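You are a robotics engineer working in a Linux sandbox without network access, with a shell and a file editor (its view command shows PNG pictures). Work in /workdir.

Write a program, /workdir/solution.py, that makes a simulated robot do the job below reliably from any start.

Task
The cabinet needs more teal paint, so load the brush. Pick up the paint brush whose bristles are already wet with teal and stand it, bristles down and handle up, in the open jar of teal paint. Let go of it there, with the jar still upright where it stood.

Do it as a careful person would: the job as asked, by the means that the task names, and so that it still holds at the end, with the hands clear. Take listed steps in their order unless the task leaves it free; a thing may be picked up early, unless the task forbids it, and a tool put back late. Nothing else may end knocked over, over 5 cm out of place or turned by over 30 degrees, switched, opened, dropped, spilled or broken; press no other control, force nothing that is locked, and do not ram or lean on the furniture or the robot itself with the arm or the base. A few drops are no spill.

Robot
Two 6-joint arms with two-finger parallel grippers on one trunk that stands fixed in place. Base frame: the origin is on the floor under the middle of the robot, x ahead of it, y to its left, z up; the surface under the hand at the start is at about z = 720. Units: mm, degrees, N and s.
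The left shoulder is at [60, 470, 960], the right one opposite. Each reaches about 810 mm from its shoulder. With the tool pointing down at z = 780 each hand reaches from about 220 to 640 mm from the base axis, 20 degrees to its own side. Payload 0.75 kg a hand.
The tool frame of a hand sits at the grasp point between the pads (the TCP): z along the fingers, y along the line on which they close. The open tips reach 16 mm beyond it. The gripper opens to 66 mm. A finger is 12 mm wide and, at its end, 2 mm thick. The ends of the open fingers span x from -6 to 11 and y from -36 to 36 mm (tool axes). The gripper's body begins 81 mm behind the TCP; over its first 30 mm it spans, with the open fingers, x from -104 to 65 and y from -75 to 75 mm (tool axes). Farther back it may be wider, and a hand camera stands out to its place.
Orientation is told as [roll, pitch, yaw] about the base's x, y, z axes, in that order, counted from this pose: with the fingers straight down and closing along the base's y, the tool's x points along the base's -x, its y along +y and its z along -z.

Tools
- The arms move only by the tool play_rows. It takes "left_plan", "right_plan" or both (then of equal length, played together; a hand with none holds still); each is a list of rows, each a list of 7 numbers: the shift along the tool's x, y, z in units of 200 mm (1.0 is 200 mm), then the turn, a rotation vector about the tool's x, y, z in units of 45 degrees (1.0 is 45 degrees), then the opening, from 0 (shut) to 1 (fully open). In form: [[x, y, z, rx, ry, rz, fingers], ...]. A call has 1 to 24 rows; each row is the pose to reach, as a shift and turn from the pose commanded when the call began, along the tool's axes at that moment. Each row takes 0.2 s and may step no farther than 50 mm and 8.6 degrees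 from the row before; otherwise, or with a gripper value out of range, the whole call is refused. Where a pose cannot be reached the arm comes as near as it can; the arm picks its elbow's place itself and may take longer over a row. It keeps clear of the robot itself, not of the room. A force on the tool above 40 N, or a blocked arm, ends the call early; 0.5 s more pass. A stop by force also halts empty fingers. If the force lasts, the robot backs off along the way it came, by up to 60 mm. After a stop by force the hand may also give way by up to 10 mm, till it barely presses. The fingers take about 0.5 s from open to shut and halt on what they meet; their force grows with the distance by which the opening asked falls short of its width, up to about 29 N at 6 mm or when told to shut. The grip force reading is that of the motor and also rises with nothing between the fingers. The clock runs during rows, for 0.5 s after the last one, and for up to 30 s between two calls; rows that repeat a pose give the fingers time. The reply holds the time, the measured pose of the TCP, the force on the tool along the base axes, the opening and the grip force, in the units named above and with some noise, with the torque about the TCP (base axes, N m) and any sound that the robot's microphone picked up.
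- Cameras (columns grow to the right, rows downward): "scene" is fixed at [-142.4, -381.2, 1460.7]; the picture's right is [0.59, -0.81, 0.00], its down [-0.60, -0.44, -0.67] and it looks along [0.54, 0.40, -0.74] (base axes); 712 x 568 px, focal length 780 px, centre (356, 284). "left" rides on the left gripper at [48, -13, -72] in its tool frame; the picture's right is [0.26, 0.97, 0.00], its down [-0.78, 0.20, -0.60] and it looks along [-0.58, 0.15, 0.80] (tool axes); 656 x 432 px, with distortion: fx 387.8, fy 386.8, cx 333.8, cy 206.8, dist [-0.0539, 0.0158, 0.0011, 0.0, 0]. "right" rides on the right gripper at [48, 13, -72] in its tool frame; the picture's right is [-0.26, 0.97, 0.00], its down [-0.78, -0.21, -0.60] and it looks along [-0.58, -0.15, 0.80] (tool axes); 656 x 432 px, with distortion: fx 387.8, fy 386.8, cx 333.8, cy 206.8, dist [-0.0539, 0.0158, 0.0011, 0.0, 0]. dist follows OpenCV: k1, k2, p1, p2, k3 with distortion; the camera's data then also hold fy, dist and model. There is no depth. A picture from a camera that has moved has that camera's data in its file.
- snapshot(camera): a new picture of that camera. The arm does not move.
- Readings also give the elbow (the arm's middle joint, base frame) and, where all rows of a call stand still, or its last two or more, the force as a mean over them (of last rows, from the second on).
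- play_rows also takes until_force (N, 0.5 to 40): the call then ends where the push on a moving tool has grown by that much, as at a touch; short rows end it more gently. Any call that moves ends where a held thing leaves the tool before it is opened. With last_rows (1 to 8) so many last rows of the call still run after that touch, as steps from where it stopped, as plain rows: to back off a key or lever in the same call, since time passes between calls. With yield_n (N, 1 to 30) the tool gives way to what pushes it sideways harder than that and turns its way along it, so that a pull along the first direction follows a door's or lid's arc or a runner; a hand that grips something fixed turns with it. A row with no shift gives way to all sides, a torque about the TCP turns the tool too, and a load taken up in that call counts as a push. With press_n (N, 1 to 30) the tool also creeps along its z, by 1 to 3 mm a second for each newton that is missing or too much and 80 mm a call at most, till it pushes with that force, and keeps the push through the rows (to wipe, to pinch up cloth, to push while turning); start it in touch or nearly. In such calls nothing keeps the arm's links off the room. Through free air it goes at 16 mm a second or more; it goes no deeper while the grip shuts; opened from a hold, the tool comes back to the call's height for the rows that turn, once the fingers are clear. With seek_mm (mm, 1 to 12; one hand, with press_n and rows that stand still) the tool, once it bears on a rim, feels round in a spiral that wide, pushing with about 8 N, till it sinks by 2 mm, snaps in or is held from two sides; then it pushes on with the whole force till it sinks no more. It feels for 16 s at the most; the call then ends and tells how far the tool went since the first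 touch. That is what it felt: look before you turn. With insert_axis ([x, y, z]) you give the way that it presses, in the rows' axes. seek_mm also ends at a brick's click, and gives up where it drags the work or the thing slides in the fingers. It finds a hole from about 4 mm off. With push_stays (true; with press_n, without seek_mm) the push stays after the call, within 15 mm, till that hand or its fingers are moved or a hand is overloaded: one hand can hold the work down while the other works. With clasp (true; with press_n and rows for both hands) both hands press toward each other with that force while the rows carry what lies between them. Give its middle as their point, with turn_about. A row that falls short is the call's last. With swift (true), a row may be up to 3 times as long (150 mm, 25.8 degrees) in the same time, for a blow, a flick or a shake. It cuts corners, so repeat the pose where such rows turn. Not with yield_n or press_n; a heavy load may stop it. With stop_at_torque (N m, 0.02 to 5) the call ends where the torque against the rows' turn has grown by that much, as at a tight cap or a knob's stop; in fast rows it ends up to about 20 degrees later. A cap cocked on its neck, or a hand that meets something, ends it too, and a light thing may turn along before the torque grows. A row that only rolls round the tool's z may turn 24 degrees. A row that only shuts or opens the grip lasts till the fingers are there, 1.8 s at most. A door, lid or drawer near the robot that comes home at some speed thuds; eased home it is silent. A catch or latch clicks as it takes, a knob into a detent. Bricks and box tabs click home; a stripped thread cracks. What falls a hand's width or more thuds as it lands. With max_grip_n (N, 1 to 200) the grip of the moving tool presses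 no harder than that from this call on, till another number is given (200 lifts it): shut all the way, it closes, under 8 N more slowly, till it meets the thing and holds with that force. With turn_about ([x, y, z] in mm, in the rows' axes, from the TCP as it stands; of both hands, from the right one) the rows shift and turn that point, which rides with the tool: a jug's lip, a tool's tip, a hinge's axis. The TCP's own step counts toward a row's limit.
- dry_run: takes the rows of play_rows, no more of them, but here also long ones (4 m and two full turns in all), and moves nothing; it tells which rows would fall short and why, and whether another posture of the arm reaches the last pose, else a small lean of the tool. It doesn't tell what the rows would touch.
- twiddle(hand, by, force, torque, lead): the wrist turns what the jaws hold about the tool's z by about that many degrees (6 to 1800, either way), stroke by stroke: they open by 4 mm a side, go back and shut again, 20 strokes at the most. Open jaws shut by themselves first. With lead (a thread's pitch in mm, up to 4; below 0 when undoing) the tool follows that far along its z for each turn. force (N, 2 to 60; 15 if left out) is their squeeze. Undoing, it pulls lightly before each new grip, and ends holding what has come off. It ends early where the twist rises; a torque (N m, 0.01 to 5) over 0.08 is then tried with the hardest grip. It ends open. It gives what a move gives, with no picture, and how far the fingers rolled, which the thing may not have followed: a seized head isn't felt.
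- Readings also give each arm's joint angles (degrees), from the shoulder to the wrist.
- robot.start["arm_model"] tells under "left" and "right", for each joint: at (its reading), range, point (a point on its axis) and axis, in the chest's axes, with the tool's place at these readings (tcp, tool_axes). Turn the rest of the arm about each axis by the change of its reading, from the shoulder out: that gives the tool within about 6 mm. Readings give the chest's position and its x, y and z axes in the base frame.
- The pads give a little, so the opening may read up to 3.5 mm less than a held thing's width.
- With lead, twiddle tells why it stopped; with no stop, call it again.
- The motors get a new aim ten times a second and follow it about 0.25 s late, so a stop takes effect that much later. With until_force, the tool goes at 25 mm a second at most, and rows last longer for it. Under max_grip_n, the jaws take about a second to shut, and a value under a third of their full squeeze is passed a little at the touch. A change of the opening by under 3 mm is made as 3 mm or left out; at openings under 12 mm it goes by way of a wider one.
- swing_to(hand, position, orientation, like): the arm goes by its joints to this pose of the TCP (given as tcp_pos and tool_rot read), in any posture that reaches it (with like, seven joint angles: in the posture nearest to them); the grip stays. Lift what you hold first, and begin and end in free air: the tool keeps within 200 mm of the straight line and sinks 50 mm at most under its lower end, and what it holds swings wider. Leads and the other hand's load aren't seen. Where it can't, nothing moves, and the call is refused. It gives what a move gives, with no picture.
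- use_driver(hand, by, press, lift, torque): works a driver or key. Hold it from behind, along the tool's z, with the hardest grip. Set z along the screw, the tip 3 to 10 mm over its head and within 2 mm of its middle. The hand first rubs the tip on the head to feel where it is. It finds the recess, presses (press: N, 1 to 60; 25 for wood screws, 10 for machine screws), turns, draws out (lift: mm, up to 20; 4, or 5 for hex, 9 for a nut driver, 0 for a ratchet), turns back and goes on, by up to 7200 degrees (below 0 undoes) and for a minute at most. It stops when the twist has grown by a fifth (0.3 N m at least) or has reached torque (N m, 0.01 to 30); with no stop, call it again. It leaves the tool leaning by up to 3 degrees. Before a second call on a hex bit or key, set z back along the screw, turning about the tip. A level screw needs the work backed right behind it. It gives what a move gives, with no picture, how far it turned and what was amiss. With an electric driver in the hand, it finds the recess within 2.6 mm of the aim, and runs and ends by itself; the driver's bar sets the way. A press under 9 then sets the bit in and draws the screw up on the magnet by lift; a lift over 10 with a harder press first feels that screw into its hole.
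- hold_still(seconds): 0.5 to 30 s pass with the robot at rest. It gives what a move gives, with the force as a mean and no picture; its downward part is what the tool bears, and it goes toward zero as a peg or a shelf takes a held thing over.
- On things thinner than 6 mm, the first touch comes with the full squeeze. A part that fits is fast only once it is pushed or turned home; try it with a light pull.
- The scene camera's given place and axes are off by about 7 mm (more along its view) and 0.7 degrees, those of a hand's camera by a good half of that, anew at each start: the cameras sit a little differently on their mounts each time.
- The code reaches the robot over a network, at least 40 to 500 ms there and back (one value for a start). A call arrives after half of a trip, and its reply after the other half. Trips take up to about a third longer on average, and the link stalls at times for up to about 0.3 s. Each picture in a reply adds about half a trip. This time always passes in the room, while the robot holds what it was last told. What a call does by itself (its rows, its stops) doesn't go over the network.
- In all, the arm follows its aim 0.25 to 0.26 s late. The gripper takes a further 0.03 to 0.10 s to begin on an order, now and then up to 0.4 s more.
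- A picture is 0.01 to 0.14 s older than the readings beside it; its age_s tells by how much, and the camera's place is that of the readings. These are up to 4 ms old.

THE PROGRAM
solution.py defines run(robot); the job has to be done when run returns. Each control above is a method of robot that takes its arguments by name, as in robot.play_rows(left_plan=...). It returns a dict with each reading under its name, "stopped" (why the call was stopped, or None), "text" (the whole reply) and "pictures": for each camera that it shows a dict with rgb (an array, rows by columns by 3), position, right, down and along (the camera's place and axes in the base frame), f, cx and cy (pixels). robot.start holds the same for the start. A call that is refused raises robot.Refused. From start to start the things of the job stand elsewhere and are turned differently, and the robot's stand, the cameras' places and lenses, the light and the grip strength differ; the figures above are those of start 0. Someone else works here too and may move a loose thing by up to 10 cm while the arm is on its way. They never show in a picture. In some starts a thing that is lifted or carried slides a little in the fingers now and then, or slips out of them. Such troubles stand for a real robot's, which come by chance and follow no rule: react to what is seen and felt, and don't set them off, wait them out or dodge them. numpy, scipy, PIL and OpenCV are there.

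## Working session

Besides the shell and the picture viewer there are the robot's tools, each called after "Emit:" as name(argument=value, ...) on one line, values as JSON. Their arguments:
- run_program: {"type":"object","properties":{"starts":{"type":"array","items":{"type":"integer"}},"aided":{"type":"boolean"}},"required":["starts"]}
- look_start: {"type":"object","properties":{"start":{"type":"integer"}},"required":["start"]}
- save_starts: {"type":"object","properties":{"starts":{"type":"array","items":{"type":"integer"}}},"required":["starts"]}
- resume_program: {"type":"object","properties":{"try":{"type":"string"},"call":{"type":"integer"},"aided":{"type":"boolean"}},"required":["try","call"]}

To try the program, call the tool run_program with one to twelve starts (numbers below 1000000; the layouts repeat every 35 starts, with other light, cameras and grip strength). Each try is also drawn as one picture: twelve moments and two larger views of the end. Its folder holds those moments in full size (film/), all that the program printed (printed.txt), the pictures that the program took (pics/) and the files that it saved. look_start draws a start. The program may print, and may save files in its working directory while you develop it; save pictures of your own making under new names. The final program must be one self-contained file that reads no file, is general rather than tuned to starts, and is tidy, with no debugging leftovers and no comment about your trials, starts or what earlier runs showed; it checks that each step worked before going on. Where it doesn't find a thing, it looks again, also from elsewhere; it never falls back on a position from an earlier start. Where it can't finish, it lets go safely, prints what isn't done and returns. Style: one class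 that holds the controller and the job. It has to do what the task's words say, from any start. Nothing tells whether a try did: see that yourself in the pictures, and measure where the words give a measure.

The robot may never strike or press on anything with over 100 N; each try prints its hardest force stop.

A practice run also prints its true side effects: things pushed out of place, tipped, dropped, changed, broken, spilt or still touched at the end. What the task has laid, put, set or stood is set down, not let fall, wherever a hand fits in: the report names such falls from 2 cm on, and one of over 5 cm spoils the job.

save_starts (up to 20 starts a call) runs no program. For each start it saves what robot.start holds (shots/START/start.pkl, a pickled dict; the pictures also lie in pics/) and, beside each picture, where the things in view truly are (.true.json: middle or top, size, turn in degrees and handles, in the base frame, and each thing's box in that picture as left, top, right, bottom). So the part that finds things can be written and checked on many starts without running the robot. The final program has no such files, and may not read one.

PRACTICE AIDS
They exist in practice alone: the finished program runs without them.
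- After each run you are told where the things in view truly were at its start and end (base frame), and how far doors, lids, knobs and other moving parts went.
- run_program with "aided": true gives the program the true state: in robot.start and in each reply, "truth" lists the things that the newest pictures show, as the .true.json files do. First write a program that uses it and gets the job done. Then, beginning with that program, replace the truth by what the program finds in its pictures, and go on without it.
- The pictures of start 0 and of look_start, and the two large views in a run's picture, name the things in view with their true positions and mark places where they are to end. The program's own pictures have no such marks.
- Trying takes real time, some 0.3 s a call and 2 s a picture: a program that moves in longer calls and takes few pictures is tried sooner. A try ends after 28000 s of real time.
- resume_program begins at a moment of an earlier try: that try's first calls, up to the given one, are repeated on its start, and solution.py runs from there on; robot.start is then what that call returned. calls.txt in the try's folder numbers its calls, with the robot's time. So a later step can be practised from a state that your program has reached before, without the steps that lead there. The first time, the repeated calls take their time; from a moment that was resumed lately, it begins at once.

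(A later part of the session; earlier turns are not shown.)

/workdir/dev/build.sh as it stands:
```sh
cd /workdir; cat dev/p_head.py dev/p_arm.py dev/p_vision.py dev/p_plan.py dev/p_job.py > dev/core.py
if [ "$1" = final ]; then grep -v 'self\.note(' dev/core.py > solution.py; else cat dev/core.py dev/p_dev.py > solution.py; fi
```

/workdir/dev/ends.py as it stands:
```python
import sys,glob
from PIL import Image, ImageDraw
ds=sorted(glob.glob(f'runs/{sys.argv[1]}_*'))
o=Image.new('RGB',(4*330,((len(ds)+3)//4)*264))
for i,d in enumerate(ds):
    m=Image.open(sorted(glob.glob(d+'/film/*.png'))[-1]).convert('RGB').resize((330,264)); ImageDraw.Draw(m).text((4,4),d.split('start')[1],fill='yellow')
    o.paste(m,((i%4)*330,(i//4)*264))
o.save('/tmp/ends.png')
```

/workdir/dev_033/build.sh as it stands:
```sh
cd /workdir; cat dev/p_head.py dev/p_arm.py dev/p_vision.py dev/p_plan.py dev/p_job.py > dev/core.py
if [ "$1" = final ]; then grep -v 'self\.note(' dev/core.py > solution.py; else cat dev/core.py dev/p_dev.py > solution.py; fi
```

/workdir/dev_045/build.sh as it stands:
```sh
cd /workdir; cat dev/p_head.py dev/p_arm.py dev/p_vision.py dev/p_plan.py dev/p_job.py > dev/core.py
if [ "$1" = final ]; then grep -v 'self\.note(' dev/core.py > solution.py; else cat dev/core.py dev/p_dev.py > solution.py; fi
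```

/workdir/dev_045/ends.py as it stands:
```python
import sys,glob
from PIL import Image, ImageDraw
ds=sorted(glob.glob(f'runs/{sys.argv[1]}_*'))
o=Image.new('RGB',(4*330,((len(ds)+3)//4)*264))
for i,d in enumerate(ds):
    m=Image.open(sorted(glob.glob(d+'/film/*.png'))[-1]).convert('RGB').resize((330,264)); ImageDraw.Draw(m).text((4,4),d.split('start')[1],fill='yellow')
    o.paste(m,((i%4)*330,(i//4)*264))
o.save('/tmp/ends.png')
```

Emit:
run_program(starts=[5024,5059,5094,5129,5164,5199,5031,5066,5101,5073,5108,5143], aided=true)

```text
start 5024: the program ran to its end; ended at 129 s after 86 calls; force stops 0; side effects: none; picture: runs/046_start5024/film.png
truly, at the start (base frame, mm): wet paint brush middle [278.0, -16.0, 727.0], turned -136.0 degrees; teal paint jar middle [296.0, -251.0, 764.0], turned -140.0 degrees; black rag middle [470.0, -457.0, 734.0], its own corners [[495.0, -451.0, 721.0], [501.0, -396.0, 721.0], [393.0, -424.0, 721.0], [474.0, -555.0, 721.0]], 42% lying open; teal paint jar lid middle [475.0, -235.0, 727.0], turned -90.0 degrees; used stir stick middle [440.0, 270.0, 722.0], turned -85.0 degrees
truly, at the end (base frame, mm): wet paint brush middle [270.0, -222.0, 822.0], turned -49.0 degrees; teal paint jar middle [296.0, -251.0, 764.0], turned -140.0 degrees; black rag middle [470.0, -457.0, 734.0], its own corners [[495.0, -451.0, 721.0], [501.0, -396.0, 721.0], [393.0, -424.0, 721.0], [474.0, -555.0, 721.0]], 42% lying open; coral paint jar middle [459.0, -639.0, 754.0], turned -50.0 degrees; teal paint jar lid middle [475.0, -235.0, 727.0], turned -90.0 degrees; pink rag middle [556.0, -498.0, 734.0], its own corners [[552.0, -523.0, 721.0], [498.0, -535.0, 721.0], [516.0, -424.0, 721.0], [654.0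, -493.0, 721.0]], 42% lying open
Setback: the brush slipped out of the fingers.
Done: the brush stands in the jar.

start 5059: the program ran to its end; ended at 176 s after 115 calls; force stops 0; side effects: none; picture: runs/046_start5059/film.png
truly, at the start (base frame, mm): wet paint brush middle [278.0, -16.0, 727.0], turned -136.0 degrees; teal paint jar middle [296.0, -251.0, 764.0], turned -140.0 degrees; black rag middle [470.0, -457.0, 734.0], its own corners [[495.0, -451.0, 721.0], [501.0, -396.0, 721.0], [393.0, -424.0, 721.0], [474.0, -555.0, 721.0]], 42% lying open; teal paint jar lid middle [475.0, -235.0, 727.0], turned -90.0 degrees; pink rag middle [556.0, -498.0, 734.0], its own corners [[552.0, -523.0, 721.0], [498.0, -535.0, 721.0], [516.0, -424.0, 721.0], [654.0, -493.0, 721.0]], 42% lying open; used stir stick middle [440.0, 270.0, 722.0], turned -85.0 degrees; coral paint jar middle [459.0, -639.0, 754.0], turned -50.0 degrees
truly, at the end (base frame, mm): wet paint brush middle [272.0, -221.0, 822.0], turned -51.0 degrees; teal paint jar middle [296.0, -251.0, 764.0], turned -140.0 degrees; black rag middle [470.0, -457.0, 734.0], its own corners [[495.0, -451.0, 721.0], [501.0, -396.0, 721.0], [393.0, -424.0, 721.0], [474.0, -555.0, 721.0]], 42% lying open; used stir stick middle [440.0, 270.0, 722.0], turned -85.0 degrees; coral paint jar middle [459.0, -639.0, 754.0], turned -50.0 degrees; teal paint jar lid middle [475.0, -235.0, 727.0], turned -90.0 degrees; pink rag middle [556.0, -498.0, 734.0], its own corners [[552.0, -523.0, 721.0], [498.0, -535.0, 721.0], [516.0, -424.0, 721.0], [654.0, -493.0, 721.0]], 42% lying open
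Setback: the brush is not under the hand.
Moving the brush to where it can be taken by its neck.
Done: the brush stands in the jar.

start 5094: the program ran to its end; ended at 108 s after 70 calls; force stops 0; side effects: none; picture: runs/046_start5094/film.png
truly, at the start (base frame, mm): wet paint brush middle [278.0, -16.0, 727.0], turned -136.0 degrees; teal paint jar middle [296.0, -251.0, 764.0], turned -140.0 degrees; teal paint jar lid middle [475.0, -235.0, 727.0], turned -90.0 degrees; black rag middle [470.0, -457.0, 734.0], its own corners [[495.0, -451.0, 721.0], [501.0, -396.0, 721.0], [393.0, -424.0, 721.0], [474.0, -555.0, 721.0]], 42% lying open; used stir stick middle [440.0, 270.0, 722.0], turned -85.0 degrees; coral paint jar middle [459.0, -639.0, 754.0], turned -50.0 degrees; pink rag middle [555.0, -498.0, 734.0], its own corners [[552.0, -524.0, 721.0], [498.0, -535.0, 721.0], [516.0, -424.0, 721.0], [654.0, -493.0, 721.0]], 42% lying open; mirror door middle [779.0, -398.0, 971.0], turned to 0.0 degrees (shut 0.0, open 120.0); narrow paint brush middle [642.0, 72.0, 725.0], turned -94.0 degrees
truly, at the end (base frame, mm): wet paint brush middle [280.0, -216.0, 823.0], turned -65.0 degrees; teal paint jar middle [296.0, -251.0, 764.0], turned -140.0 degrees; black rag middle [470.0, -457.0, 734.0], its own corners [[495.0, -451.0, 721.0], [501.0, -396.0, 721.0], [393.0, -424.0, 721.0], [474.0, -555.0, 721.0]], 42% lying open; coral paint jar middle [459.0, -639.0, 754.0], turned -50.0 degrees; teal paint jar lid middle [475.0, -235.0, 727.0], turned -90.0 degrees; pink rag middle [555.0, -498.0, 734.0], its own corners [[552.0, -524.0, 721.0], [498.0, -535.0, 721.0], [516.0, -424.0, 721.0], [654.0, -493.0, 721.0]], 42%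 lying open
truly, parts that move: mirror door turns from 0 (shut) to 120 (open) degrees: 0 at the start, 0 to 0 on the way, 0 at the end
The brush does not lie where the grasp was planned.
Done: the brush stands in the jar.

start 5129: the program ran to its end; ended at 76 s after 61 calls; force stops 0; side effects: none; picture: runs/046_start5129/film.png
truly, at the start (base frame, mm): wet paint brush middle [278.0, -16.0, 727.0], turned -136.0 degrees; teal paint jar middle [296.0, -251.0, 764.0], turned -140.0 degrees; teal paint jar lid middle [475.0, -235.0, 727.0], turned -90.0 degrees; black rag middle [470.0, -457.0, 734.0], its own corners [[495.0, -451.0, 721.0], [501.0, -396.0, 721.0], [393.0, -424.0, 721.0], [474.0, -555.0, 721.0]], 42% lying open; used stir stick middle [440.0, 270.0, 722.0], turned -85.0 degrees; narrow paint brush middle [642.0, 72.0, 725.0], turned -94.0 degrees; pink rag middle [556.0, -498.0, 734.0], its own corners [[552.0, -523.0, 721.0], [498.0, -535.0, 721.0], [516.0, -424.0, 721.0], [654.0, -493.0, 721.0]], 42% lying open; coral paint jar middle [459.0, -639.0, 754.0], turned -50.0 degrees; sanding block middle [550.0, 300.0, 735.0], turned -75.0 degrees; mirror door middle [779.0, -398.0, 971.0], turned to 0.0 degrees (shut 0.0, open 120.0); wide paint brush middle [711.0, 72.0, 728.0], turned -82.0 degrees
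truly, at the end (base frame, mm): wet paint brush middle [271.0, -221.0, 822.0], turned -50.0 degrees; teal paint jar middle [296.0, -251.0, 764.0], turned -140.0 degrees; black rag middle [470.0, -457.0, 734.0], its own corners [[495.0, -451.0, 721.0], [501.0, -396.0, 721.0], [393.0, -424.0, 721.0], [474.0, -555.0, 721.0]], 42% lying open; coral paint jar middle [459.0, -639.0, 754.0], turned -50.0 degrees; teal paint jar lid middle [475.0, -235.0, 727.0], turned -90.0 degrees; pink rag middle [556.0, -498.0, 734.0], its own corners [[552.0, -523.0, 721.0], [498.0, -535.0, 721.0], [516.0, -424.0, 721.0], [654.0, -493.0, 721.0]], 42% lying open
truly, parts that move: mirror door turns from 0 (shut) to 120 (open) degrees: 0 at the start, 0 to 0 on the way, 0 at the end
Done: the brush stands in the jar.

start 5164: the program ran to its end; ended at 318 s after 197 calls; force stops 0; side effects: none; picture: runs/046_start5164/film.png
truly, at the start (base frame, mm): wet paint brush middle [278.0, -16.0, 727.0], turned -136.0 degrees; teal paint jar middle [296.0, -251.0, 764.0], turned -140.0 degrees; black rag middle [470.0, -457.0, 734.0], its own corners [[495.0, -451.0, 721.0], [501.0, -396.0, 721.0], [393.0, -424.0, 721.0], [474.0, -555.0, 721.0]], 42% lying open; teal paint jar lid middle [475.0, -235.0, 727.0], turned -90.0 degrees; used stir stick middle [440.0, 270.0, 722.0], turned -85.0 degrees; narrow paint brush middle [642.0, 72.0, 725.0], turned -94.0 degrees; pink rag middle [556.0, -498.0, 734.0], its own corners [[552.0, -523.0, 721.0], [498.0, -535.0, 721.0], [516.0, -424.0, 721.0], [654.0, -493.0, 721.0]], 42% lying open; coral paint jar middle [459.0, -639.0, 754.0], turned -50.0 degrees; sanding block middle [550.0, 300.0, 735.0],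 turned -75.0 degrees; wide paint brush middle [711.0, 72.0, 728.0], turned -82.0 degrees
truly, at the end (base frame, mm): wet paint brush middle [259.0, -236.0, 822.0], turned -21.0 degrees; teal paint jar middle [295.0, -250.0, 764.0], turned -140.0 degrees; black rag middle [470.0, -457.0, 734.0], its own corners [[495.0, -451.0, 721.0], [501.0, -396.0, 721.0], [393.0, -424.0, 721.0], [474.0, -555.0, 721.0]], 42% lying open; used stir stick middle [440.0, 270.0, 722.0], turned -85.0 degrees; coral paint jar middle [459.0, -639.0, 754.0], turned -50.0 degrees; teal paint jar lid middle [475.0, -235.0, 727.0], turned -90.0 degrees; pink rag middle [556.0, -498.0, 734.0], its own corners [[552.0, -523.0, 721.0], [498.0, -535.0, 721.0], [516.0, -424.0, 721.0], [654.0, -493.0, 721.0]], 42% lying open
Setback: the brush is not under the hand.
Moving the brush to where it can be taken by its neck.
The brush does not lie where the grasp was planned.
Setback: the brush slipped out of the fingers.
Moving the brush to where it can be taken by its neck.
Setback: the brush slipped out of the fingers.
The brush does not lie where the grasp was planned.
Done: the brush stands in the jar.

start 5199: the program ran to its end; ended at 82 s after 60 calls; force stops 0; side effects: none; picture: runs/046_start5199/film.png
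truly, at the start (base frame, mm): wet paint brush middle [278.0, -16.0, 727.0], turned -136.0 degrees; teal paint jar middle [296.0, -251.0, 764.0], turned -140.0 degrees; black rag middle [470.0, -457.0, 734.0], its own corners [[495.0, -451.0, 721.0], [501.0, -396.0, 721.0], [393.0, -424.0, 721.0], [474.0, -555.0, 721.0]], 42% lying open; teal paint jar lid middle [475.0, -235.0, 727.0], turned -90.0 degrees; used stir stick middle [440.0, 270.0, 722.0], turned -85.0 degrees; pink rag middle [556.0, -498.0, 734.0], its own corners [[552.0, -523.0, 721.0], [498.0, -535.0, 721.0], [516.0, -424.0, 721.0], [654.0, -493.0, 721.0]], 42% lying open; coral paint jar middle [459.0, -639.0, 754.0], turned -50.0 degrees; narrow paint brush middle [642.0, 72.0, 725.0], turned -94.0 degrees
truly, at the end (base frame, mm): wet paint brush middle [271.0, -221.0, 822.0], turned -51.0 degrees; teal paint jar middle [296.0, -251.0, 764.0], turned -140.0 degrees; black rag middle [470.0, -457.0, 734.0], its own corners [[495.0, -451.0, 721.0], [501.0, -396.0, 721.0], [393.0, -424.0, 721.0], [474.0, -555.0, 721.0]], 42% lying open; coral paint jar middle [459.0, -639.0, 754.0], turned -50.0 degrees; teal paint jar lid middle [475.0, -235.0, 727.0], turned -90.0 degrees; pink rag middle [556.0, -498.0, 734.0], its own corners [[552.0, -523.0, 721.0], [498.0, -535.0, 721.0], [516.0, -424.0, 721.0], [654.0, -493.0, 721.0]], 42% lying open
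Done: the brush stands in the jar.

start 5031: the program ran to its end; ended at 134 s after 92 calls; force stops 0; side effects: none; picture: runs/046_start5031/film.png
truly, at the start (base frame, mm): wet paint brush middle [248.0, 177.0, 727.0], turned -65.0 degrees; teal paint jar middle [307.0, -43.0, 764.0], turned -135.0 degrees; teal paint jar lid middle [475.0, -70.0, 727.0], turned -90.0 degrees; used stir stick middle [440.0, 435.0, 722.0], turned -85.0 degrees; water mister trigger middle [690.0, 419.0, 900.0], turned to -0.0 degrees (shut 0.0, open 20.0); sanding block middle [550.0, 465.0, 735.0], turned -75.0 degrees; narrow paint brush middle [642.0, 237.0, 725.0], turned -94.0 degrees; water mister middle [690.0, 450.0, 832.0], turned 90.0 degrees; black rag middle [470.0, -407.0, 734.0], its own corners [[495.0, -401.0, 721.0], [501.0, -346.0, 721.0], [393.0, -374.0, 721.0], [474.0, -505.0, 721.0]], 42% lying open
truly, at the end (base frame, mm): wet paint brush middle [294.0, -69.0, 838.0], turned 63.0 degrees; teal paint jar middle [307.0, -43.0, 764.0], turned -135.0 degrees; used stir stick middle [440.0, 435.0, 722.0], turned -85.0 degrees; black rag middle [470.0, -407.0, 734.0], its own corners [[495.0, -401.0, 721.0], [501.0, -346.0, 721.0], [393.0, -374.0, 721.0], [474.0, -505.0, 721.0]], 42% lying open; coral paint jar middle [459.0, -589.0, 754.0], turned -50.0 degrees; pink rag middle [556.0, -448.0, 734.0], its own corners [[552.0, -473.0, 721.0], [498.0, -485.0, 721.0], [516.0, -374.0, 721.0], [654.0, -443.0, 721.0]], 42% lying open
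truly, parts that move: water mister trigger turns from 0 (shut) to 20 (open) degrees: -0 at the start, -0 to -0 on the way, -0 at the end; mirror door turns from 0 (shut) to 120 (open) degrees: 0 at the start, 0 to 0 on the way, 0 at the end
Moving the brush to where it can be taken by its neck.
Done: the brush stands in the jar.

start 5066: the program ran to its end; ended at 224 s after 146 calls; force stops 0; side effects: none; picture: runs/046_start5066/film.png
truly, at the start (base frame, mm): wet paint brush middle [248.0, 177.0, 727.0], turned -65.0 degrees; teal paint jar middle [307.0, -43.0, 764.0], turned -135.0 degrees; teal paint jar lid middle [475.0, -70.0, 727.0], turned -90.0 degrees; used stir stick middle [440.0, 435.0, 722.0], turned -85.0 degrees; water mister trigger middle [690.0, 419.0, 900.0], turned to -0.0 degrees (shut 0.0, open 20.0); sanding block middle [550.0, 465.0, 735.0], turned -75.0 degrees; narrow paint brush middle [642.0, 237.0, 725.0], turned -94.0 degrees; water mister middle [690.0, 450.0, 832.0], turned 90.0 degrees
truly, at the end (base frame, mm): wet paint brush middle [292.0, -73.0, 838.0], turned 60.0 degrees; teal paint jar middle [308.0, -47.0, 764.0], turned -136.0 degrees; black rag middle [470.0, -407.0, 734.0], its own corners [[495.0, -401.0, 721.0], [501.0, -346.0, 721.0], [393.0, -374.0, 721.0], [474.0, -505.0, 721.0]], 42% lying open; coral paint jar middle [459.0, -589.0, 754.0], turned -50.0 degrees; pink rag middle [556.0, -448.0, 734.0], its own corners [[552.0, -473.0, 721.0], [498.0, -485.0, 721.0], [516.0, -374.0, 721.0], [654.0, -443.0, 721.0]], 42% lying open
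truly, parts that move: water mister trigger turns from 0 (shut) to 20 (open) degrees: -0 at the start, -0 to -0 on the way, -0 at the end; mirror door turns from 0 (shut) to 120 (open) degrees: 0 at the start, 0 to 0 on the way, 0 at the end
Setback: the left arm did not get through (out of reach).
Setback: the left arm did not get through (out of reach).
Setback: the fingers did not close on the brush's handle.
Setback: the fingers did not close on the brush's handle.
Moving the brush to where it can be taken by its neck.
Done: the brush stands in the jar.

start 5101: the program ran to its end; ended at 123 s after 85 calls; force stops 1, the hardest at 45 N; side effects: none; picture: runs/046_start5101/film.png
truly, at the start (base frame, mm): wet paint brush middle [248.0, 177.0, 727.0], turned -65.0 degrees; teal paint jar middle [307.0, -43.0, 764.0], turned -135.0 degrees; teal paint jar lid middle [475.0, -70.0, 727.0], turned -90.0 degrees
truly, at the end (base frame, mm): wet paint brush middle [299.0, -86.0, 823.0], turned 79.0 degrees; teal paint jar middle [307.0, -47.0, 764.0], turned -131.0 degrees; black rag middle [470.0, -407.0, 734.0], its own corners [[495.0, -401.0, 721.0], [501.0, -346.0, 721.0], [393.0, -374.0, 721.0], [474.0, -505.0, 721.0]], 42% lying open; used stir stick middle [440.0, 435.0, 722.0], turned -85.0 degrees; coral paint jar middle [459.0, -589.0, 754.0], turned -50.0 degrees; pink rag middle [556.0, -448.0, 734.0], its own corners [[552.0, -473.0, 721.0], [498.0, -485.0, 721.0], [516.0, -374.0, 721.0], [654.0, -443.0, 721.0]], 42% lying open
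Setback: the brush is not under the hand.
Done: the brush stands in the jar.

start 5073: the program ran to its end; ended at 107 s after 71 calls; force stops 0; side effects: none; picture: runs/046_start5073/film.png
truly, at the start (base frame, mm): wet paint brush middle [250.0, 183.0, 727.0], turned -10.0 degrees; teal paint jar middle [366.0, -79.0, 764.0], turned 91.0 degrees; teal paint jar lid middle [475.0, -38.0, 727.0], turned -90.0 degrees; black rag middle [470.0, -407.0, 734.0], its own corners [[495.0, -401.0, 721.0], [501.0, -346.0, 721.0], [393.0, -374.0, 721.0], [474.0, -505.0, 721.0]], 42% lying open
truly, at the end (base frame, mm): wet paint brush middle [358.0, -108.0, 838.0], turned 75.0 degrees; teal paint jar middle [366.0, -80.0, 764.0], turned 92.0 degrees; used stir stick middle [440.0, 467.0, 722.0], turned -85.0 degrees; black rag middle [470.0, -407.0, 734.0], its own corners [[495.0, -401.0, 721.0], [501.0, -346.0, 721.0], [393.0, -374.0, 721.0], [474.0, -505.0, 721.0]], 42% lying open; coral paint jar middle [459.0, -589.0, 754.0], turned -50.0 degrees; sanding block middle [550.0, 497.0, 735.0], turned -75.0 degrees; pink rag middle [556.0, -448.0, 734.0], its own corners [[552.0, -473.0, 721.0], [498.0, -485.0, 721.0], [516.0, -374.0, 721.0], [654.0, -443.0, 721.0]], 42% lying open
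truly, parts that move: mirror door turns from 0 (shut) to 120 (open) degrees: 0 at the start, 0 to 0 on the way, 0 at the end; water mister trigger turns from 0 (shut) to 20 (open) degrees: -0 at the start, -0 to -0 on the way, -0 at the end
Setback: the brush is not under the hand.
Done: the brush stands in the jar.

start 5108: the program ran to its end; ended at 177 s after 117 calls; force stops 0; side effects: none; picture: runs/046_start5108/film.png
truly, at the start (base frame, mm): wet paint brush middle [250.0, 183.0, 727.0], turned -10.0 degrees; teal paint jar middle [366.0, -79.0, 764.0], turned 91.0 degrees; water mister trigger middle [690.0, 419.0, 900.0], turned to -0.0 degrees (shut 0.0, open 20.0); used stir stick middle [440.0, 467.0, 722.0], turned -85.0 degrees; narrow paint brush middle [642.0, 269.0, 725.0], turned -94.0 degrees; teal paint jar lid middle [475.0, -38.0, 727.0], turned -90.0 degrees; sanding block middle [550.0, 497.0, 735.0], turned -75.0 degrees; water mister middle [690.0, 450.0, 832.0], turned 90.0 degrees; wide paint brush middle [711.0, 269.0, 728.0], turned -82.0 degrees
truly, at the end (base frame, mm): wet paint brush middle [361.0, -107.0, 838.0], turned 77.0 degrees; teal paint jar middle [366.0, -79.0, 764.0], turned 91.0 degrees; black rag middle [470.0, -407.0, 734.0], its own corners [[495.0, -401.0, 721.0], [501.0, -346.0, 721.0], [393.0, -374.0, 721.0], [474.0, -505.0, 721.0]], 42% lying open; used stir stick middle [440.0, 467.0, 722.0], turned -85.0 degrees; coral paint jar middle [459.0, -589.0, 754.0], turned -50.0 degrees; pink rag middle [556.0, -448.0, 734.0], its own corners [[552.0, -473.0, 721.0], [498.0, -485.0, 721.0], [516.0, -374.0, 721.0], [654.0, -443.0, 721.0]], 42% lying open; sanding block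 middle [550.0, 497.0, 735.0], turned -75.0 degrees
truly, parts that move: water mister trigger turns from 0 (shut) to 20 (open) degrees: -0 at the start, -0 to -0 on the way, -0 at the end; mirror door turns from 0 (shut) to 120 (open) degrees: 0 at the start, 0 to 0 on the way, 0 at the end
Setback: the brush slipped out of the fingers.
Moving the brush to where it can be taken by its neck.
Done: the brush stands in the jar.

start 5143: the program ran to its end; ended at 160 s after 116 calls; force stops 0; side effects: none; picture: runs/046_start5143/film.png
truly, at the start (base frame, mm): wet paint brush middle [250.0, 183.0, 727.0], turned -10.0 degrees; teal paint jar middle [366.0, -79.0, 764.0], turned 91.0 degrees; teal paint jar lid middle [475.0, -38.0, 727.0], turned -90.0 degrees; water mister trigger middle [690.0, 419.0, 900.0], turned to -0.0 degrees (shut 0.0, open 20.0); narrow paint brush middle [642.0, 269.0, 725.0], turned -94.0 degrees; used stir stick middle [440.0, 467.0, 722.0], turned -85.0 degrees
truly, at the end (base frame, mm): wet paint brush middle [359.0, -108.0, 838.0], turned 75.0 degrees; teal paint jar middle [366.0, -80.0, 764.0], turned 91.0 degrees; black rag middle [470.0, -407.0, 734.0], its own corners [[495.0, -401.0, 721.0], [501.0, -346.0, 721.0], [393.0, -374.0, 721.0], [474.0, -505.0, 721.0]], 42% lying open; used stir stick middle [440.0, 467.0, 722.0], turned -85.0 degrees; coral paint jar middle [459.0, -589.0, 754.0], turned -50.0 degrees; pink rag middle [555.0, -448.0, 734.0], its own corners [[552.0, -474.0, 721.0], [498.0, -485.0, 721.0], [516.0, -374.0, 721.0], [654.0, -443.0, 721.0]], 42% lying open
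truly, parts that move: water mister trigger turns from 0 (shut) to 20 (open) degrees: -0 at the start, -0 to -0 on the way, -0 at the end
Moving the brush to where it can be taken by its neck.
Setback: the brush is not under the hand.
Done: the brush stands in the jar.
```

```bash
cd /workdir && grep -n "PLAN\|Setback\|SHUT\|reach\|GRASP" runs/046_start5066/log.txt | cut -c1-330 | head -24; echo; grep -n -B7 -A4 -i "force" runs/046_start5101/log.txt | cut -c1-260 | head -30
```

```text
6:0.0 PLAN left station 130 tilt 10 roll -8 side 1 to [258. 208. 985.] jar [330.2 -20.8 720. ] neck [256.3 207.8 727. ] yaw 114
21:  14.4 mv l n2 to [239. 188. 770.] err [ 1.3 -1.5 14.4] 0.2d F [2.1, -3.5, 5.9] op 66.1  ["left hand out of reach, approached as far as the arm can: row 2 (row 2: the arm would meet the robot's body; short by 15.0 mm and 0.0 degrees)"]
22:Setback: the left arm did not get through (out of reach).
30:22.7 PLAN left station 130 tilt 10 roll -8 side 1 to [259. 208. 985.] jar [330.1 -20.9 720. ] neck [256.9 207.6 727. ] yaw 114
43:  32.9 mv l n2 to [239. 188. 770.] err [ 1.6 -1.8 18.8] 0.3d F [4.8, -2.9, 7.4] op 66.1  ["left hand out of reach, approached as far as the arm can: row 2 (row 2: the arm would meet the robot's body; short by 20.0 mm and 0.0 degrees)"]
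44:Setback: the left arm did not get through (out of reach).
52:41.3 PLAN left station 135 tilt 10 roll 8 side 0 to [257. 213. 985.] jar [330.2 -20.8 720. ] neck [257.1 207.8 727. ] yaw 114
69:52.8 GRASP neck [244.9 185.1 732.2] yaw 117.9
71:  55.8 mv l n1 to [244. 190. 753.] err [1.1 1.7 3.9] 0.2d F [1.5, -0.4, 5.7] op 44.9  ["left hand out of reach, approached as far as the arm can: row 1 (row 1: the arm would meet the robot's body; short by 6.0 mm and 1.0 degrees)"]
72:57.7 SHUT opening 0.0 want 15.3 grip 24.6 tcp [245.1 192.2 756.7] F [-1.5, 3.7, 4.2]
73:Setback: the fingers did not close on the brush's handle.
81:69.8 PLAN left station 135 tilt 10 roll 8 side 0 to [256. 213. 985.] jar [330.2 -20.9 720. ] neck [256.8 207.6 727. ] yaw 114
98:81.4 GRASP neck [244.8 185.2 731.7] yaw 117.9
100:  84.0 mv l n1 to [244. 190. 754.] err [1.  0.6 3.7] 0.4d F [2.9, -3.4, 6.3] op 44.9  ["left hand out of reach, approached as far as the arm can: row 1 (row 1: the arm would meet the robot's body; short by 5.0 mm and 1.0 degrees)"]
101:85.9 SHUT opening 0.0 want 15.3 grip 26.4 tcp [245.4 191.4 757.2] F [3.0, -2.9, 5.1]
102:Setback: the fingers did not close on the brush's handle.
110:97.9 PLAN left station 86 tilt -0 roll 0 side 1 to [324. 168. 736.] jar [330. -21. 720.] neck [256.7 207.6 727. ] yaw 114
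127:108.6 GRASP neck [233.2 185.9 723.9] yaw 116.8
135:118.3 SHUT opening 35.1 want 36.5 grip 32.9 tcp [254.6 147.9 736.2] F [-0.9, 0.0, 1.6]
147:135.5 PLAN left station 130 tilt 10 roll -0 side 1 to [307. 207. 985.] jar [330. -21. 720.] neck [306.7 207.6 727. ] yaw 114
163:143.9 GRASP neck [309.9 211.8 727.6] yaw 112.9
173:156.4 SHUT opening 16.5 want 15.3 grip 32.8 tcp [310.7 213.7 737.9] F [-9.4, 7.4, 4.7]

44-  36.1 mv l n3 to [266. 234. 759.] err [ 0.7 -0.1 -1.9] 0.5d F [3.9, -1.8, 5.4] op 66.0  
45-    TRUE  [266.0, 229.0, 727.0] yaw -59.0 tilt 0 z [719.0, 734.0] jar [307.0, -43.0, 764.0]
46-    brush left#9 0.92 
47-    brushfit left#9 56.00 [264.1 235.2 716.8]
48-36.1 GRASP neck [264.1 235.2 716.8] yaw 123.8
49-  38.3 mv l n1 to [266. 236. 745.] err [-0.7  0.6 -0.4] 0.5d F [3.0, -2.7, 5.9] op 45.0  
50-  39.5 mv l n1 to [266. 236. 740.] err [-0.6  1.   0.6] 0.4d F [-3.8, 3.9, 11.9] op 44.5  
51:  40.9 mv l n1 to [266. 236. 736.] err [0.4 1.2 4.6] 1.8d F [0.4, 1.1, 6.8] op 44.0 stopped in row 1 (left hand): the force on the tool passed its limit at 45 N (the readings are from after the stop); the commanded pose is now the measured one ['stops so fa
52-42.7 SHUT opening 16.8 want 15.3 grip 21.0 tcp [266.3 237.4 740.7] F [0.8, -0.1, 2.4]
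53-  46.5 mv l n15 to [259. 238. 985.] err [-3.   3.2  4.3] 0.4d F [-0.2, 0.3, -10.5] op 16.2  ['stops so far: 1, the hardest at 45 N']
54-    TRUE  [262.0, 236.0, 974.0] yaw -63.0 tilt 5 z [965.0, 983.0] jar [307.0, -43.0, 764.0]
55-    jarrefit scene#10 72.00 [311.6 -40.6 726.9]
```

```bash
cd /workdir && sh dev/build.sh final && python3 dev/lint.py; awk 'length > 120' solution.py; md5sum solution.py; cp solution.py final_c.py; rm -rf dev_045; cp -r dev dev_046
```

```text
unused def __init__
undefined set()
undefined self. set()
df8d05ce6b8cd9e6b71bb9972a39764d  solution.py
```

Emit:
run_program(starts=[7000,7036,7072,7108,7144,7180,7216,7252,7288,7324,7360,7396])

```text
start 7000: the program ran to its end; ended at 89 s after 57 calls; force stops 0; side effects: none; picture: runs/047_start7000/film.png
truly, at the start (base frame, mm): wet paint brush middle [369.0, -6.0, 727.0], turned 30.0 degrees; teal paint jar middle [306.0, -229.0, 764.0], turned 160.0 degrees; teal paint jar lid middle [475.0, -312.0, 727.0], turned -90.0 degrees; black rag middle [470.0, -457.0, 734.0], its own corners [[495.0, -451.0, 721.0], [501.0, -396.0, 721.0], [393.0, -424.0, 721.0], [474.0, -555.0, 721.0]], 42% lying open; used stir stick middle [440.0, 193.0, 722.0], turned -85.0 degrees; mirror door middle [779.0, -398.0, 971.0], turned to 0.0 degrees (shut 0.0, open 120.0); pink rag middle [555.0, -498.0, 734.0], its own corners [[552.0, -524.0, 721.0], [498.0, -535.0, 721.0], [516.0, -424.0, 721.0], [654.0, -493.0, 721.0]], 42% lying open; sanding block middle [550.0, 223.0, 735.0], turned -75.0 degrees; coral paint jar middle [459.0, -639.0, 754.0], turned -50.0 degrees; narrow paint brush middle [642.0, -5.0, 725.0], turned -94.0 degrees; white paint tray middle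 [581.0, -607.0, 730.0], turned -81.0 degrees; mirrored cabinet middle [865.0, -398.0, 1060.0], turned -90.0 degrees
truly, at the end (base frame, mm): wet paint brush middle [280.0, -200.0, 822.0], turned -48.0 degrees; teal paint jar middle [306.0, -229.0, 764.0], turned 161.0 degrees; black rag middle [470.0, -457.0, 734.0], its own corners [[495.0, -451.0, 721.0], [501.0, -396.0, 721.0], [393.0, -424.0, 721.0], [474.0, -555.0, 721.0]], 42% lying open; teal paint jar lid middle [475.0, -312.0, 727.0], turned -90.0 degrees; coral paint jar middle [459.0, -639.0, 754.0], turned -50.0 degrees; pink rag middle [555.0, -498.0, 734.0], its own corners [[552.0, -524.0, 721.0], [498.0, -535.0, 721.0], [516.0, -424.0, 721.0], [654.0, -493.0, 721.0]], 42% lying open
truly, parts that move: mirror door turns from 0 (shut) to 120 (open) degrees: 0 at the start, 0 to 0 on the way, 0 at the end
Done: the brush stands in the jar.

start 7036: the program ran to its end; ended at 98 s after 59 calls; force stops 0; side effects: none; picture: runs/047_start7036/film.png
truly, at the start (base frame, mm): wet paint brush middle [324.0, 95.0, 727.0], turned 123.0 degrees; teal paint jar middle [394.0, -77.0, 764.0], turned 88.0 degrees; used stir stick middle [440.0, 308.0, 722.0], turned -85.0 degrees; sanding block middle [550.0, 338.0, 735.0], turned -75.0 degrees; teal paint jar lid middle [475.0, -197.0, 727.0], turned -90.0 degrees; narrow paint brush middle [642.0, 110.0, 725.0], turned -94.0 degrees; black rag middle [470.0, -357.0, 734.0], its own corners [[495.0, -351.0, 721.0], [501.0, -296.0, 721.0], [393.0, -324.0, 721.0], [474.0, -455.0, 721.0]], 42% lying open; water mister middle [690.0, 500.0, 832.0], turned 90.0 degrees; wide paint brush middle [711.0, 110.0, 728.0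], turned -82.0 degrees
truly, at the end (base frame, mm): wet paint brush middle [429.0, -98.0, 824.0], turned 149.0 degrees; teal paint jar middle [394.0, -77.0, 764.0], turned 88.0 degrees; coral paint jar middle [459.0, -539.0, 754.0], turned -50.0 degrees; black rag middle [470.0, -357.0, 734.0], its own corners [[495.0, -351.0, 721.0], [501.0, -296.0, 721.0], [393.0, -324.0, 721.0], [474.0, -455.0, 721.0]], 42% lying open; used stir stick middle [440.0, 308.0, 722.0], turned -85.0 degrees; pink rag middle [556.0, -398.0, 734.0], its own corners [[552.0, -423.0, 721.0], [498.0, -435.0, 721.0], [516.0, -324.0, 721.0], [654.0, -393.0, 721.0]], 42% lying open
truly, parts that move: mirror door turns from 0 (shut) to 120 (open) degrees: 0 at the start, 0 to 0 on the way, 0 at the end
Done: the brush stands in the jar.

start 7072: the program ran to its end; ended at 93 s after 69 calls; force stops 0; side effects: none; picture: runs/047_start7072/film.png
truly, at the start (base frame, mm): wet paint brush middle [306.0, 146.0, 727.0], turned 142.0 degrees; teal paint jar middle [374.0, -73.0, 764.0], turned 87.0 degrees; teal paint jar lid middle [475.0, -205.0, 727.0], turned -90.0 degrees; used stir stick middle [440.0, 300.0, 722.0], turned -85.0 degrees
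truly, at the end (base frame, mm): wet paint brush middle [407.0, -94.0, 822.0], turned 148.0 degrees; teal paint jar middle [374.0, -73.0, 764.0], turned 87.0 degrees; black rag middle [470.0, -457.0, 734.0], its own corners [[495.0, -451.0, 721.0], [501.0, -396.0, 721.0], [393.0, -424.0, 721.0], [474.0, -555.0, 721.0]], 42% lying open; used stir stick middle [440.0, 300.0, 722.0], turned -85.0 degrees; coral paint jar middle [459.0, -639.0, 754.0], turned -50.0 degrees; pink rag middle [556.0, -498.0, 734.0], its own corners [[552.0, -523.0, 721.0], [498.0, -535.0, 721.0], [516.0, -424.0, 721.0], [654.0, -493.0, 721.0]], 42% lying open; sanding block middle [550.0, 330.0, 735.0], turned -75.0 degrees; teal paint jar lid middle [475.0, -205.0, 727.0], turned -90.0 degrees
truly, parts that move: mirror door turns from 0 (shut) to 120 (open) degrees: 0 at the start, 0 to 0 on the way, 0 at the end; water mister trigger turns from 0 (shut) to 20 (open) degrees: -0 at the start, -0 to -0 on the way, -0 at the end
Setback: the brush is not under the hand.
Done: the brush stands in the jar.

start 7108: the program ran to its end; ended at 94 s after 69 calls; force stops 0; side effects: none; picture: runs/047_start7108/film.png
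truly, at the start (base frame, mm): wet paint brush middle [405.0, 142.0, 727.0], turned -50.0 degrees; teal paint jar middle [271.0, -41.0, 764.0], turned -125.0 degrees; teal paint jar lid middle [481.0, -125.0, 727.0], turned -90.0 degrees; used stir stick middle [446.0, 380.0, 722.0], turned -85.0 degrees; sanding block middle [556.0, 410.0, 735.0], turned -75.0 degrees
truly, at the end (base frame, mm): wet paint brush middle [253.0, -65.0, 839.0], turned 87.0 degrees; teal paint jar middle [271.0, -41.0, 764.0], turned -125.0 degrees; used stir stick middle [446.0, 380.0, 722.0], turned -85.0 degrees; black rag middle [520.0, -407.0, 734.0], its own corners [[545.0, -401.0, 721.0], [551.0, -346.0, 721.0], [443.0, -374.0, 721.0], [524.0, -505.0, 721.0]], 42% lying open; coral paint jar middle [509.0, -589.0, 754.0], turned -50.0 degrees
truly, parts that move: water mister trigger turns from 0 (shut) to 20 (open) degrees: -0 at the start, -0 to -0 on the way, -0 at the end; mirror door turns from 0 (shut) to 120 (open) degrees: 0 at the start, 0 to 0 on the way, 0 at the end
Done: the brush stands in the jar.

start 7144: the program ran to its end; ended at 89 s after 63 calls; force stops 0; side effects: none; picture: runs/047_start7144/film.png
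truly, at the start (base frame, mm): wet paint brush middle [365.0, 156.0, 727.0], turned -57.0 degrees; teal paint jar middle [392.0, -134.0, 764.0], turned -9.0 degrees; teal paint jar lid middle [538.0, -75.0, 727.0], turned -90.0 degrees
truly, at the end (base frame, mm): wet paint brush middle [420.0, -148.0, 838.0], turned 152.0 degrees; teal paint jar middle [392.0, -134.0, 764.0], turned -9.0 degrees; used stir stick middle [503.0, 430.0, 722.0], turned -85.0 degrees
Done: the brush stands in the jar.

start 7180: the program ran to its end; ended at 131 s after 90 calls; force stops 0; side effects: none; picture: runs/047_start7180/film.png
truly, at the start (base frame, mm): wet paint brush middle [322.0, 49.0, 727.0], turned 91.0 degrees; teal paint jar middle [440.0, -98.0, 764.0], turned -86.0 degrees; teal paint jar lid middle [564.0, -75.0, 727.0], turned -90.0 degrees; black rag middle [620.0, -357.0, 734.0], its own corners [[645.0, -351.0, 721.0], [651.0, -296.0, 721.0], [543.0, -324.0, 721.0], [624.0, -455.0, 721.0]], 42% lying open
truly, at the end (base frame, mm): wet paint brush middle [408.0, -78.0, 818.0], turned -30.0 degrees; teal paint jar middle [440.0, -97.0, 764.0], turned -82.0 degrees; used stir stick middle [529.0, 430.0, 722.0], turned -85.0 degrees
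Setback: the brush slipped out of the fingers.
Done: the brush stands in the jar.

start 7216: the program ran to its end; ended at 72 s after 60 calls; force stops 0; side effects: none; picture: runs/047_start7216/film.png
truly, at the start (base frame, mm): wet paint brush middle [306.0, 210.0, 727.0], turned -24.0 degrees; teal paint jar middle [250.0, -113.0, 764.0], turned 8.0 degrees; used stir stick middle [441.0, 330.0, 722.0], turned -85.0 degrees; teal paint jar lid middle [476.0, -175.0, 727.0], turned -90.0 degrees; sanding block middle [551.0, 360.0, 735.0], turned -75.0 degrees; water mister trigger middle [740.0, 369.0, 900.0], turned to -0.0 degrees (shut 0.0, open 20.0)
truly, at the end (base frame, mm): wet paint brush middle [235.0, -149.0, 822.0], turned 68.0 degrees; teal paint jar middle [250.0, -113.0, 764.0], turned 8.0 degrees; used stir stick middle [441.0, 330.0, 722.0], turned -85.0 degrees; black rag middle [520.0, -457.0, 734.0], its own corners [[545.0, -451.0, 721.0], [551.0, -396.0, 721.0], [443.0, -424.0, 721.0], [524.0, -555.0, 721.0]], 42% lying open; sanding block middle [551.0, 360.0, 735.0], turned -75.0 degrees; coral paint jar middle [509.0, -639.0, 754.0], turned -50.0 degrees
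truly, parts that move: water mister trigger turns from 0 (shut) to 20 (open) degrees: -0 at the start, -0 to -0 on the way, -0 at the end
Done: the brush stands in the jar.

start 7252: the program ran to its end; ended at 174 s after 125 calls; force stops 0; side effects: none; picture: runs/047_start7252/film.png
truly, at the start (base frame, mm): wet paint brush middle [323.0, 68.0, 727.0], turned -170.0 degrees; teal paint jar middle [410.0, -93.0, 764.0], turned 5.0 degrees; black rag middle [570.0, -307.0, 734.0], its own corners [[595.0, -301.0, 721.0], [601.0, -246.0, 721.0], [493.0, -274.0, 721.0], [574.0, -405.0, 721.0]], 42% lying open; teal paint jar lid middle [575.0, -114.0, 727.0], turned -90.0 degrees; used stir stick middle [540.0, 391.0, 722.0], turned -85.0 degrees; pink rag middle [656.0, -348.0, 734.0], its own corners [[652.0, -373.0, 721.0], [598.0, -385.0, 721.0], [616.0, -274.0, 721.0], [754.0, -343.0, 721.0]], 42% lying open; coral paint jar middle [559.0, -489.0, 754.0], turned -50.0 degrees
truly, at the end (base frame, mm): wet paint brush middle [437.0, -97.0, 838.0], turned 164.0 degrees; teal paint jar middle [410.0, -93.0, 764.0], turned 5.0 degrees; coral paint jar middle [559.0, -489.0, 754.0], turned -50.0 degrees
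truly, parts that move: mirror door turns from 0 (shut) to 120 (open) degrees: 0 at the start, 0 to 0 on the way, 0 at the end
Setback: the brush is not under the hand.
Moving the brush to where it can be taken by its neck.
Setback: the brush slipped out of the fingers.
Done: the brush stands in the jar.

start 7288: the program ran to its end; ended at 98 s after 60 calls; force stops 0; side effects: none; picture: runs/047_start7288/film.png
truly, at the start (base frame, mm): wet paint brush middle [396.0, 117.0, 727.0], turned 50.0 degrees; teal paint jar middle [345.0, -63.0, 764.0], turned 66.0 degrees; teal paint jar lid middle [475.0, -66.0, 727.0], turned -90.0 degrees; used stir stick middle [440.0, 439.0, 722.0], turned -85.0 degrees; water mister trigger middle [690.0, 419.0, 900.0], turned to -0.0 degrees (shut 0.0, open 20.0)
truly, at the end (base frame, mm): wet paint brush middle [330.0, -99.0, 822.0], turned 67.0 degrees; teal paint jar middle [345.0, -63.0, 764.0], turned 66.0 degrees; black rag middle [470.0, -407.0, 734.0], its own corners [[495.0, -401.0, 721.0], [501.0, -346.0, 721.0], [393.0, -374.0, 721.0], [474.0, -505.0, 721.0]], 42% lying open; used stir stick middle [440.0, 439.0, 722.0], turned -85.0 degrees; coral paint jar middle [459.0, -589.0, 754.0], turned -50.0 degrees; pink rag middle [555.0, -448.0, 734.0], its own corners [[552.0, -474.0, 721.0], [498.0, -485.0, 721.0], [516.0, -374.0, 721.0], [654.0, -443.0, 721.0]], 42% lying open; sanding block middle [550.0, 469.0, 735.0], turned -75.0 degrees
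truly, parts that move: water mister trigger turns from 0 (shut) to 20 (open) degrees: -0 at the start, -0 to -0 on the way, -0 at the end
Done: the brush stands in the jar.

start 7324: the program ran to its end; ended at 96 s after 62 calls; force stops 1, the hardest at 44 N; side effects: none; picture: runs/047_start7324/film.png
truly, at the start (base frame, mm): wet paint brush middle [306.0, 227.0, 727.0], turned -96.0 degrees; teal paint jar middle [370.0, -106.0, 764.0], turned -3.0 degrees; used stir stick middle [490.0, 340.0, 722.0], turned -85.0 degrees; teal paint jar lid middle [525.0, -165.0, 727.0], turned -90.0 degrees; sanding block middle [600.0, 370.0, 735.0], turned -75.0 degrees
truly, at the end (base frame, mm): wet paint brush middle [397.0, -121.0, 838.0], turned 150.0 degrees; teal paint jar middle [370.0, -106.0, 764.0], turned -3.0 degrees; black rag middle [520.0, -407.0, 734.0], its own corners [[545.0, -401.0, 721.0], [551.0, -346.0, 721.0], [443.0, -374.0, 721.0], [524.0, -505.0, 721.0]], 42% lying open; used stir stick middle [490.0, 340.0, 722.0], turned -85.0 degrees; coral paint jar middle [509.0, -589.0, 754.0], turned -50.0 degrees
truly, parts that move: mirror door turns from 0 (shut) to 120 (open) degrees: 0 at the start, 0 to 0 on the way, 0 at the end; brass drop pull turns from 0 (shut) to 150 (open) degrees: -0 at the start, -0 to -0 on the way, -0 at the end
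Done: the brush stands in the jar.

start 7360: the program ran to its end; ended at 129 s after 83 calls; force stops 0; side effects: none; picture: runs/047_start7360/film.png
truly, at the start (base frame, mm): wet paint brush middle [301.0, 206.0, 727.0], turned -64.0 degrees; teal paint jar middle [250.0, -83.0, 764.0], turned -79.0 degrees; teal paint jar lid middle [389.0, -75.0, 727.0], turned -90.0 degrees; sanding block middle [464.0, 460.0, 735.0], turned -75.0 degrees; used stir stick middle [354.0, 430.0, 722.0], turned -85.0 degrees; narrow paint brush middle [556.0, 232.0, 725.0], turned -94.0 degrees; water mister trigger middle [740.0, 469.0, 900.0], turned to -0.0 degrees (shut 0.0, open 20.0); wide paint brush middle [625.0, 232.0, 728.0], turned -82.0 degrees; water mister middle [740.0, 500.0, 832.0], turned 90.0 degrees; black rag middle [520.0, -357.0, 734.0], its own corners [[545.0, -351.0, 721.0], [551.0, -296.0, 721.0], [443.0, -324.0, 721.0], [524.0, -455.0, 721.0]], 42% lying open
truly, at the end (base frame, mm): wet paint brush middle [236.0, -109.0, 838.0], turned 63.0 degrees; teal paint jar middle [250.0, -83.0, 764.0], turned -79.0 degrees; used stir stick middle [354.0, 430.0, 722.0], turned -85.0 degrees; coral paint jar middle [509.0, -539.0, 754.0], turned -50.0 degrees; black rag middle [520.0, -357.0, 734.0], its own corners [[545.0, -351.0, 721.0], [551.0, -296.0, 721.0], [443.0, -324.0, 721.0], [524.0, -455.0, 721.0]], 42% lying open
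truly, parts that move: water mister trigger turns from 0 (shut) to 20 (open) degrees: -0 at the start, -0 to -0 on the way, -0 at the end; mirror door turns from 0 (shut) to 120 (open) degrees: 0 at the start, 0 to 0 on the way, 0 at the end
Setback: the brush slipped out of the fingers.
Done: the brush stands in the jar.

start 7396: the program ran to its end; ended at 128 s after 84 calls; force stops 0; side effects: none; picture: runs/047_start7396/film.png
truly, at the start (base frame, mm): wet paint brush middle [426.0, -104.0, 727.0], turned -165.0 degrees; teal paint jar middle [358.0, -286.0, 764.0], turned 23.0 degrees; used stir stick middle [490.0, 221.0, 722.0], turned -85.0 degrees; teal paint jar lid middle [525.0, -284.0, 727.0], turned -90.0 degrees; black rag middle [520.0, -457.0, 734.0], its own corners [[545.0, -451.0, 721.0], [551.0, -396.0, 721.0], [443.0, -424.0, 721.0], [524.0, -555.0, 721.0]], 42% lying open
truly, at the end (base frame, mm): wet paint brush middle [354.0, -324.0, 820.0], turned 82.0 degrees; teal paint jar middle [359.0, -287.0, 764.0], turned 22.0 degrees; black rag middle [520.0, -457.0, 734.0], its own corners [[545.0, -451.0, 721.0], [551.0, -396.0, 721.0], [443.0, -424.0, 721.0], [524.0, -555.0, 721.0]], 42% lying open; teal paint jar lid middle [525.0, -284.0, 727.0], turned -90.0 degrees; coral paint jar middle [509.0, -639.0, 754.0], turned -50.0 degrees
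truly, parts that move: mirror door turns from 0 (shut) to 120 (open) degrees: 0 at the start, 0 to 0 on the way, 0 at the end
Setback: the brush slipped out of the fingers.
Done: the brush stands in the jar.
```

```bash
cd /workdir && md5sum solution.py final_c.py && wc -l solution.py && python3 dev/ends.py 047 && ls runs | tail -15
```

```text
df8d05ce6b8cd9e6b71bb9972a39764d  solution.py
df8d05ce6b8cd9e6b71bb9972a39764d  final_c.py
1389 solution.py
046_start5143
046_start5164
046_start5199
047_start7000
047_start7036
047_start7072
047_start7108
047_start7144
047_start7180
047_start7216
047_start7252
047_start7288
047_start7324
047_start7360
047_start7396
```

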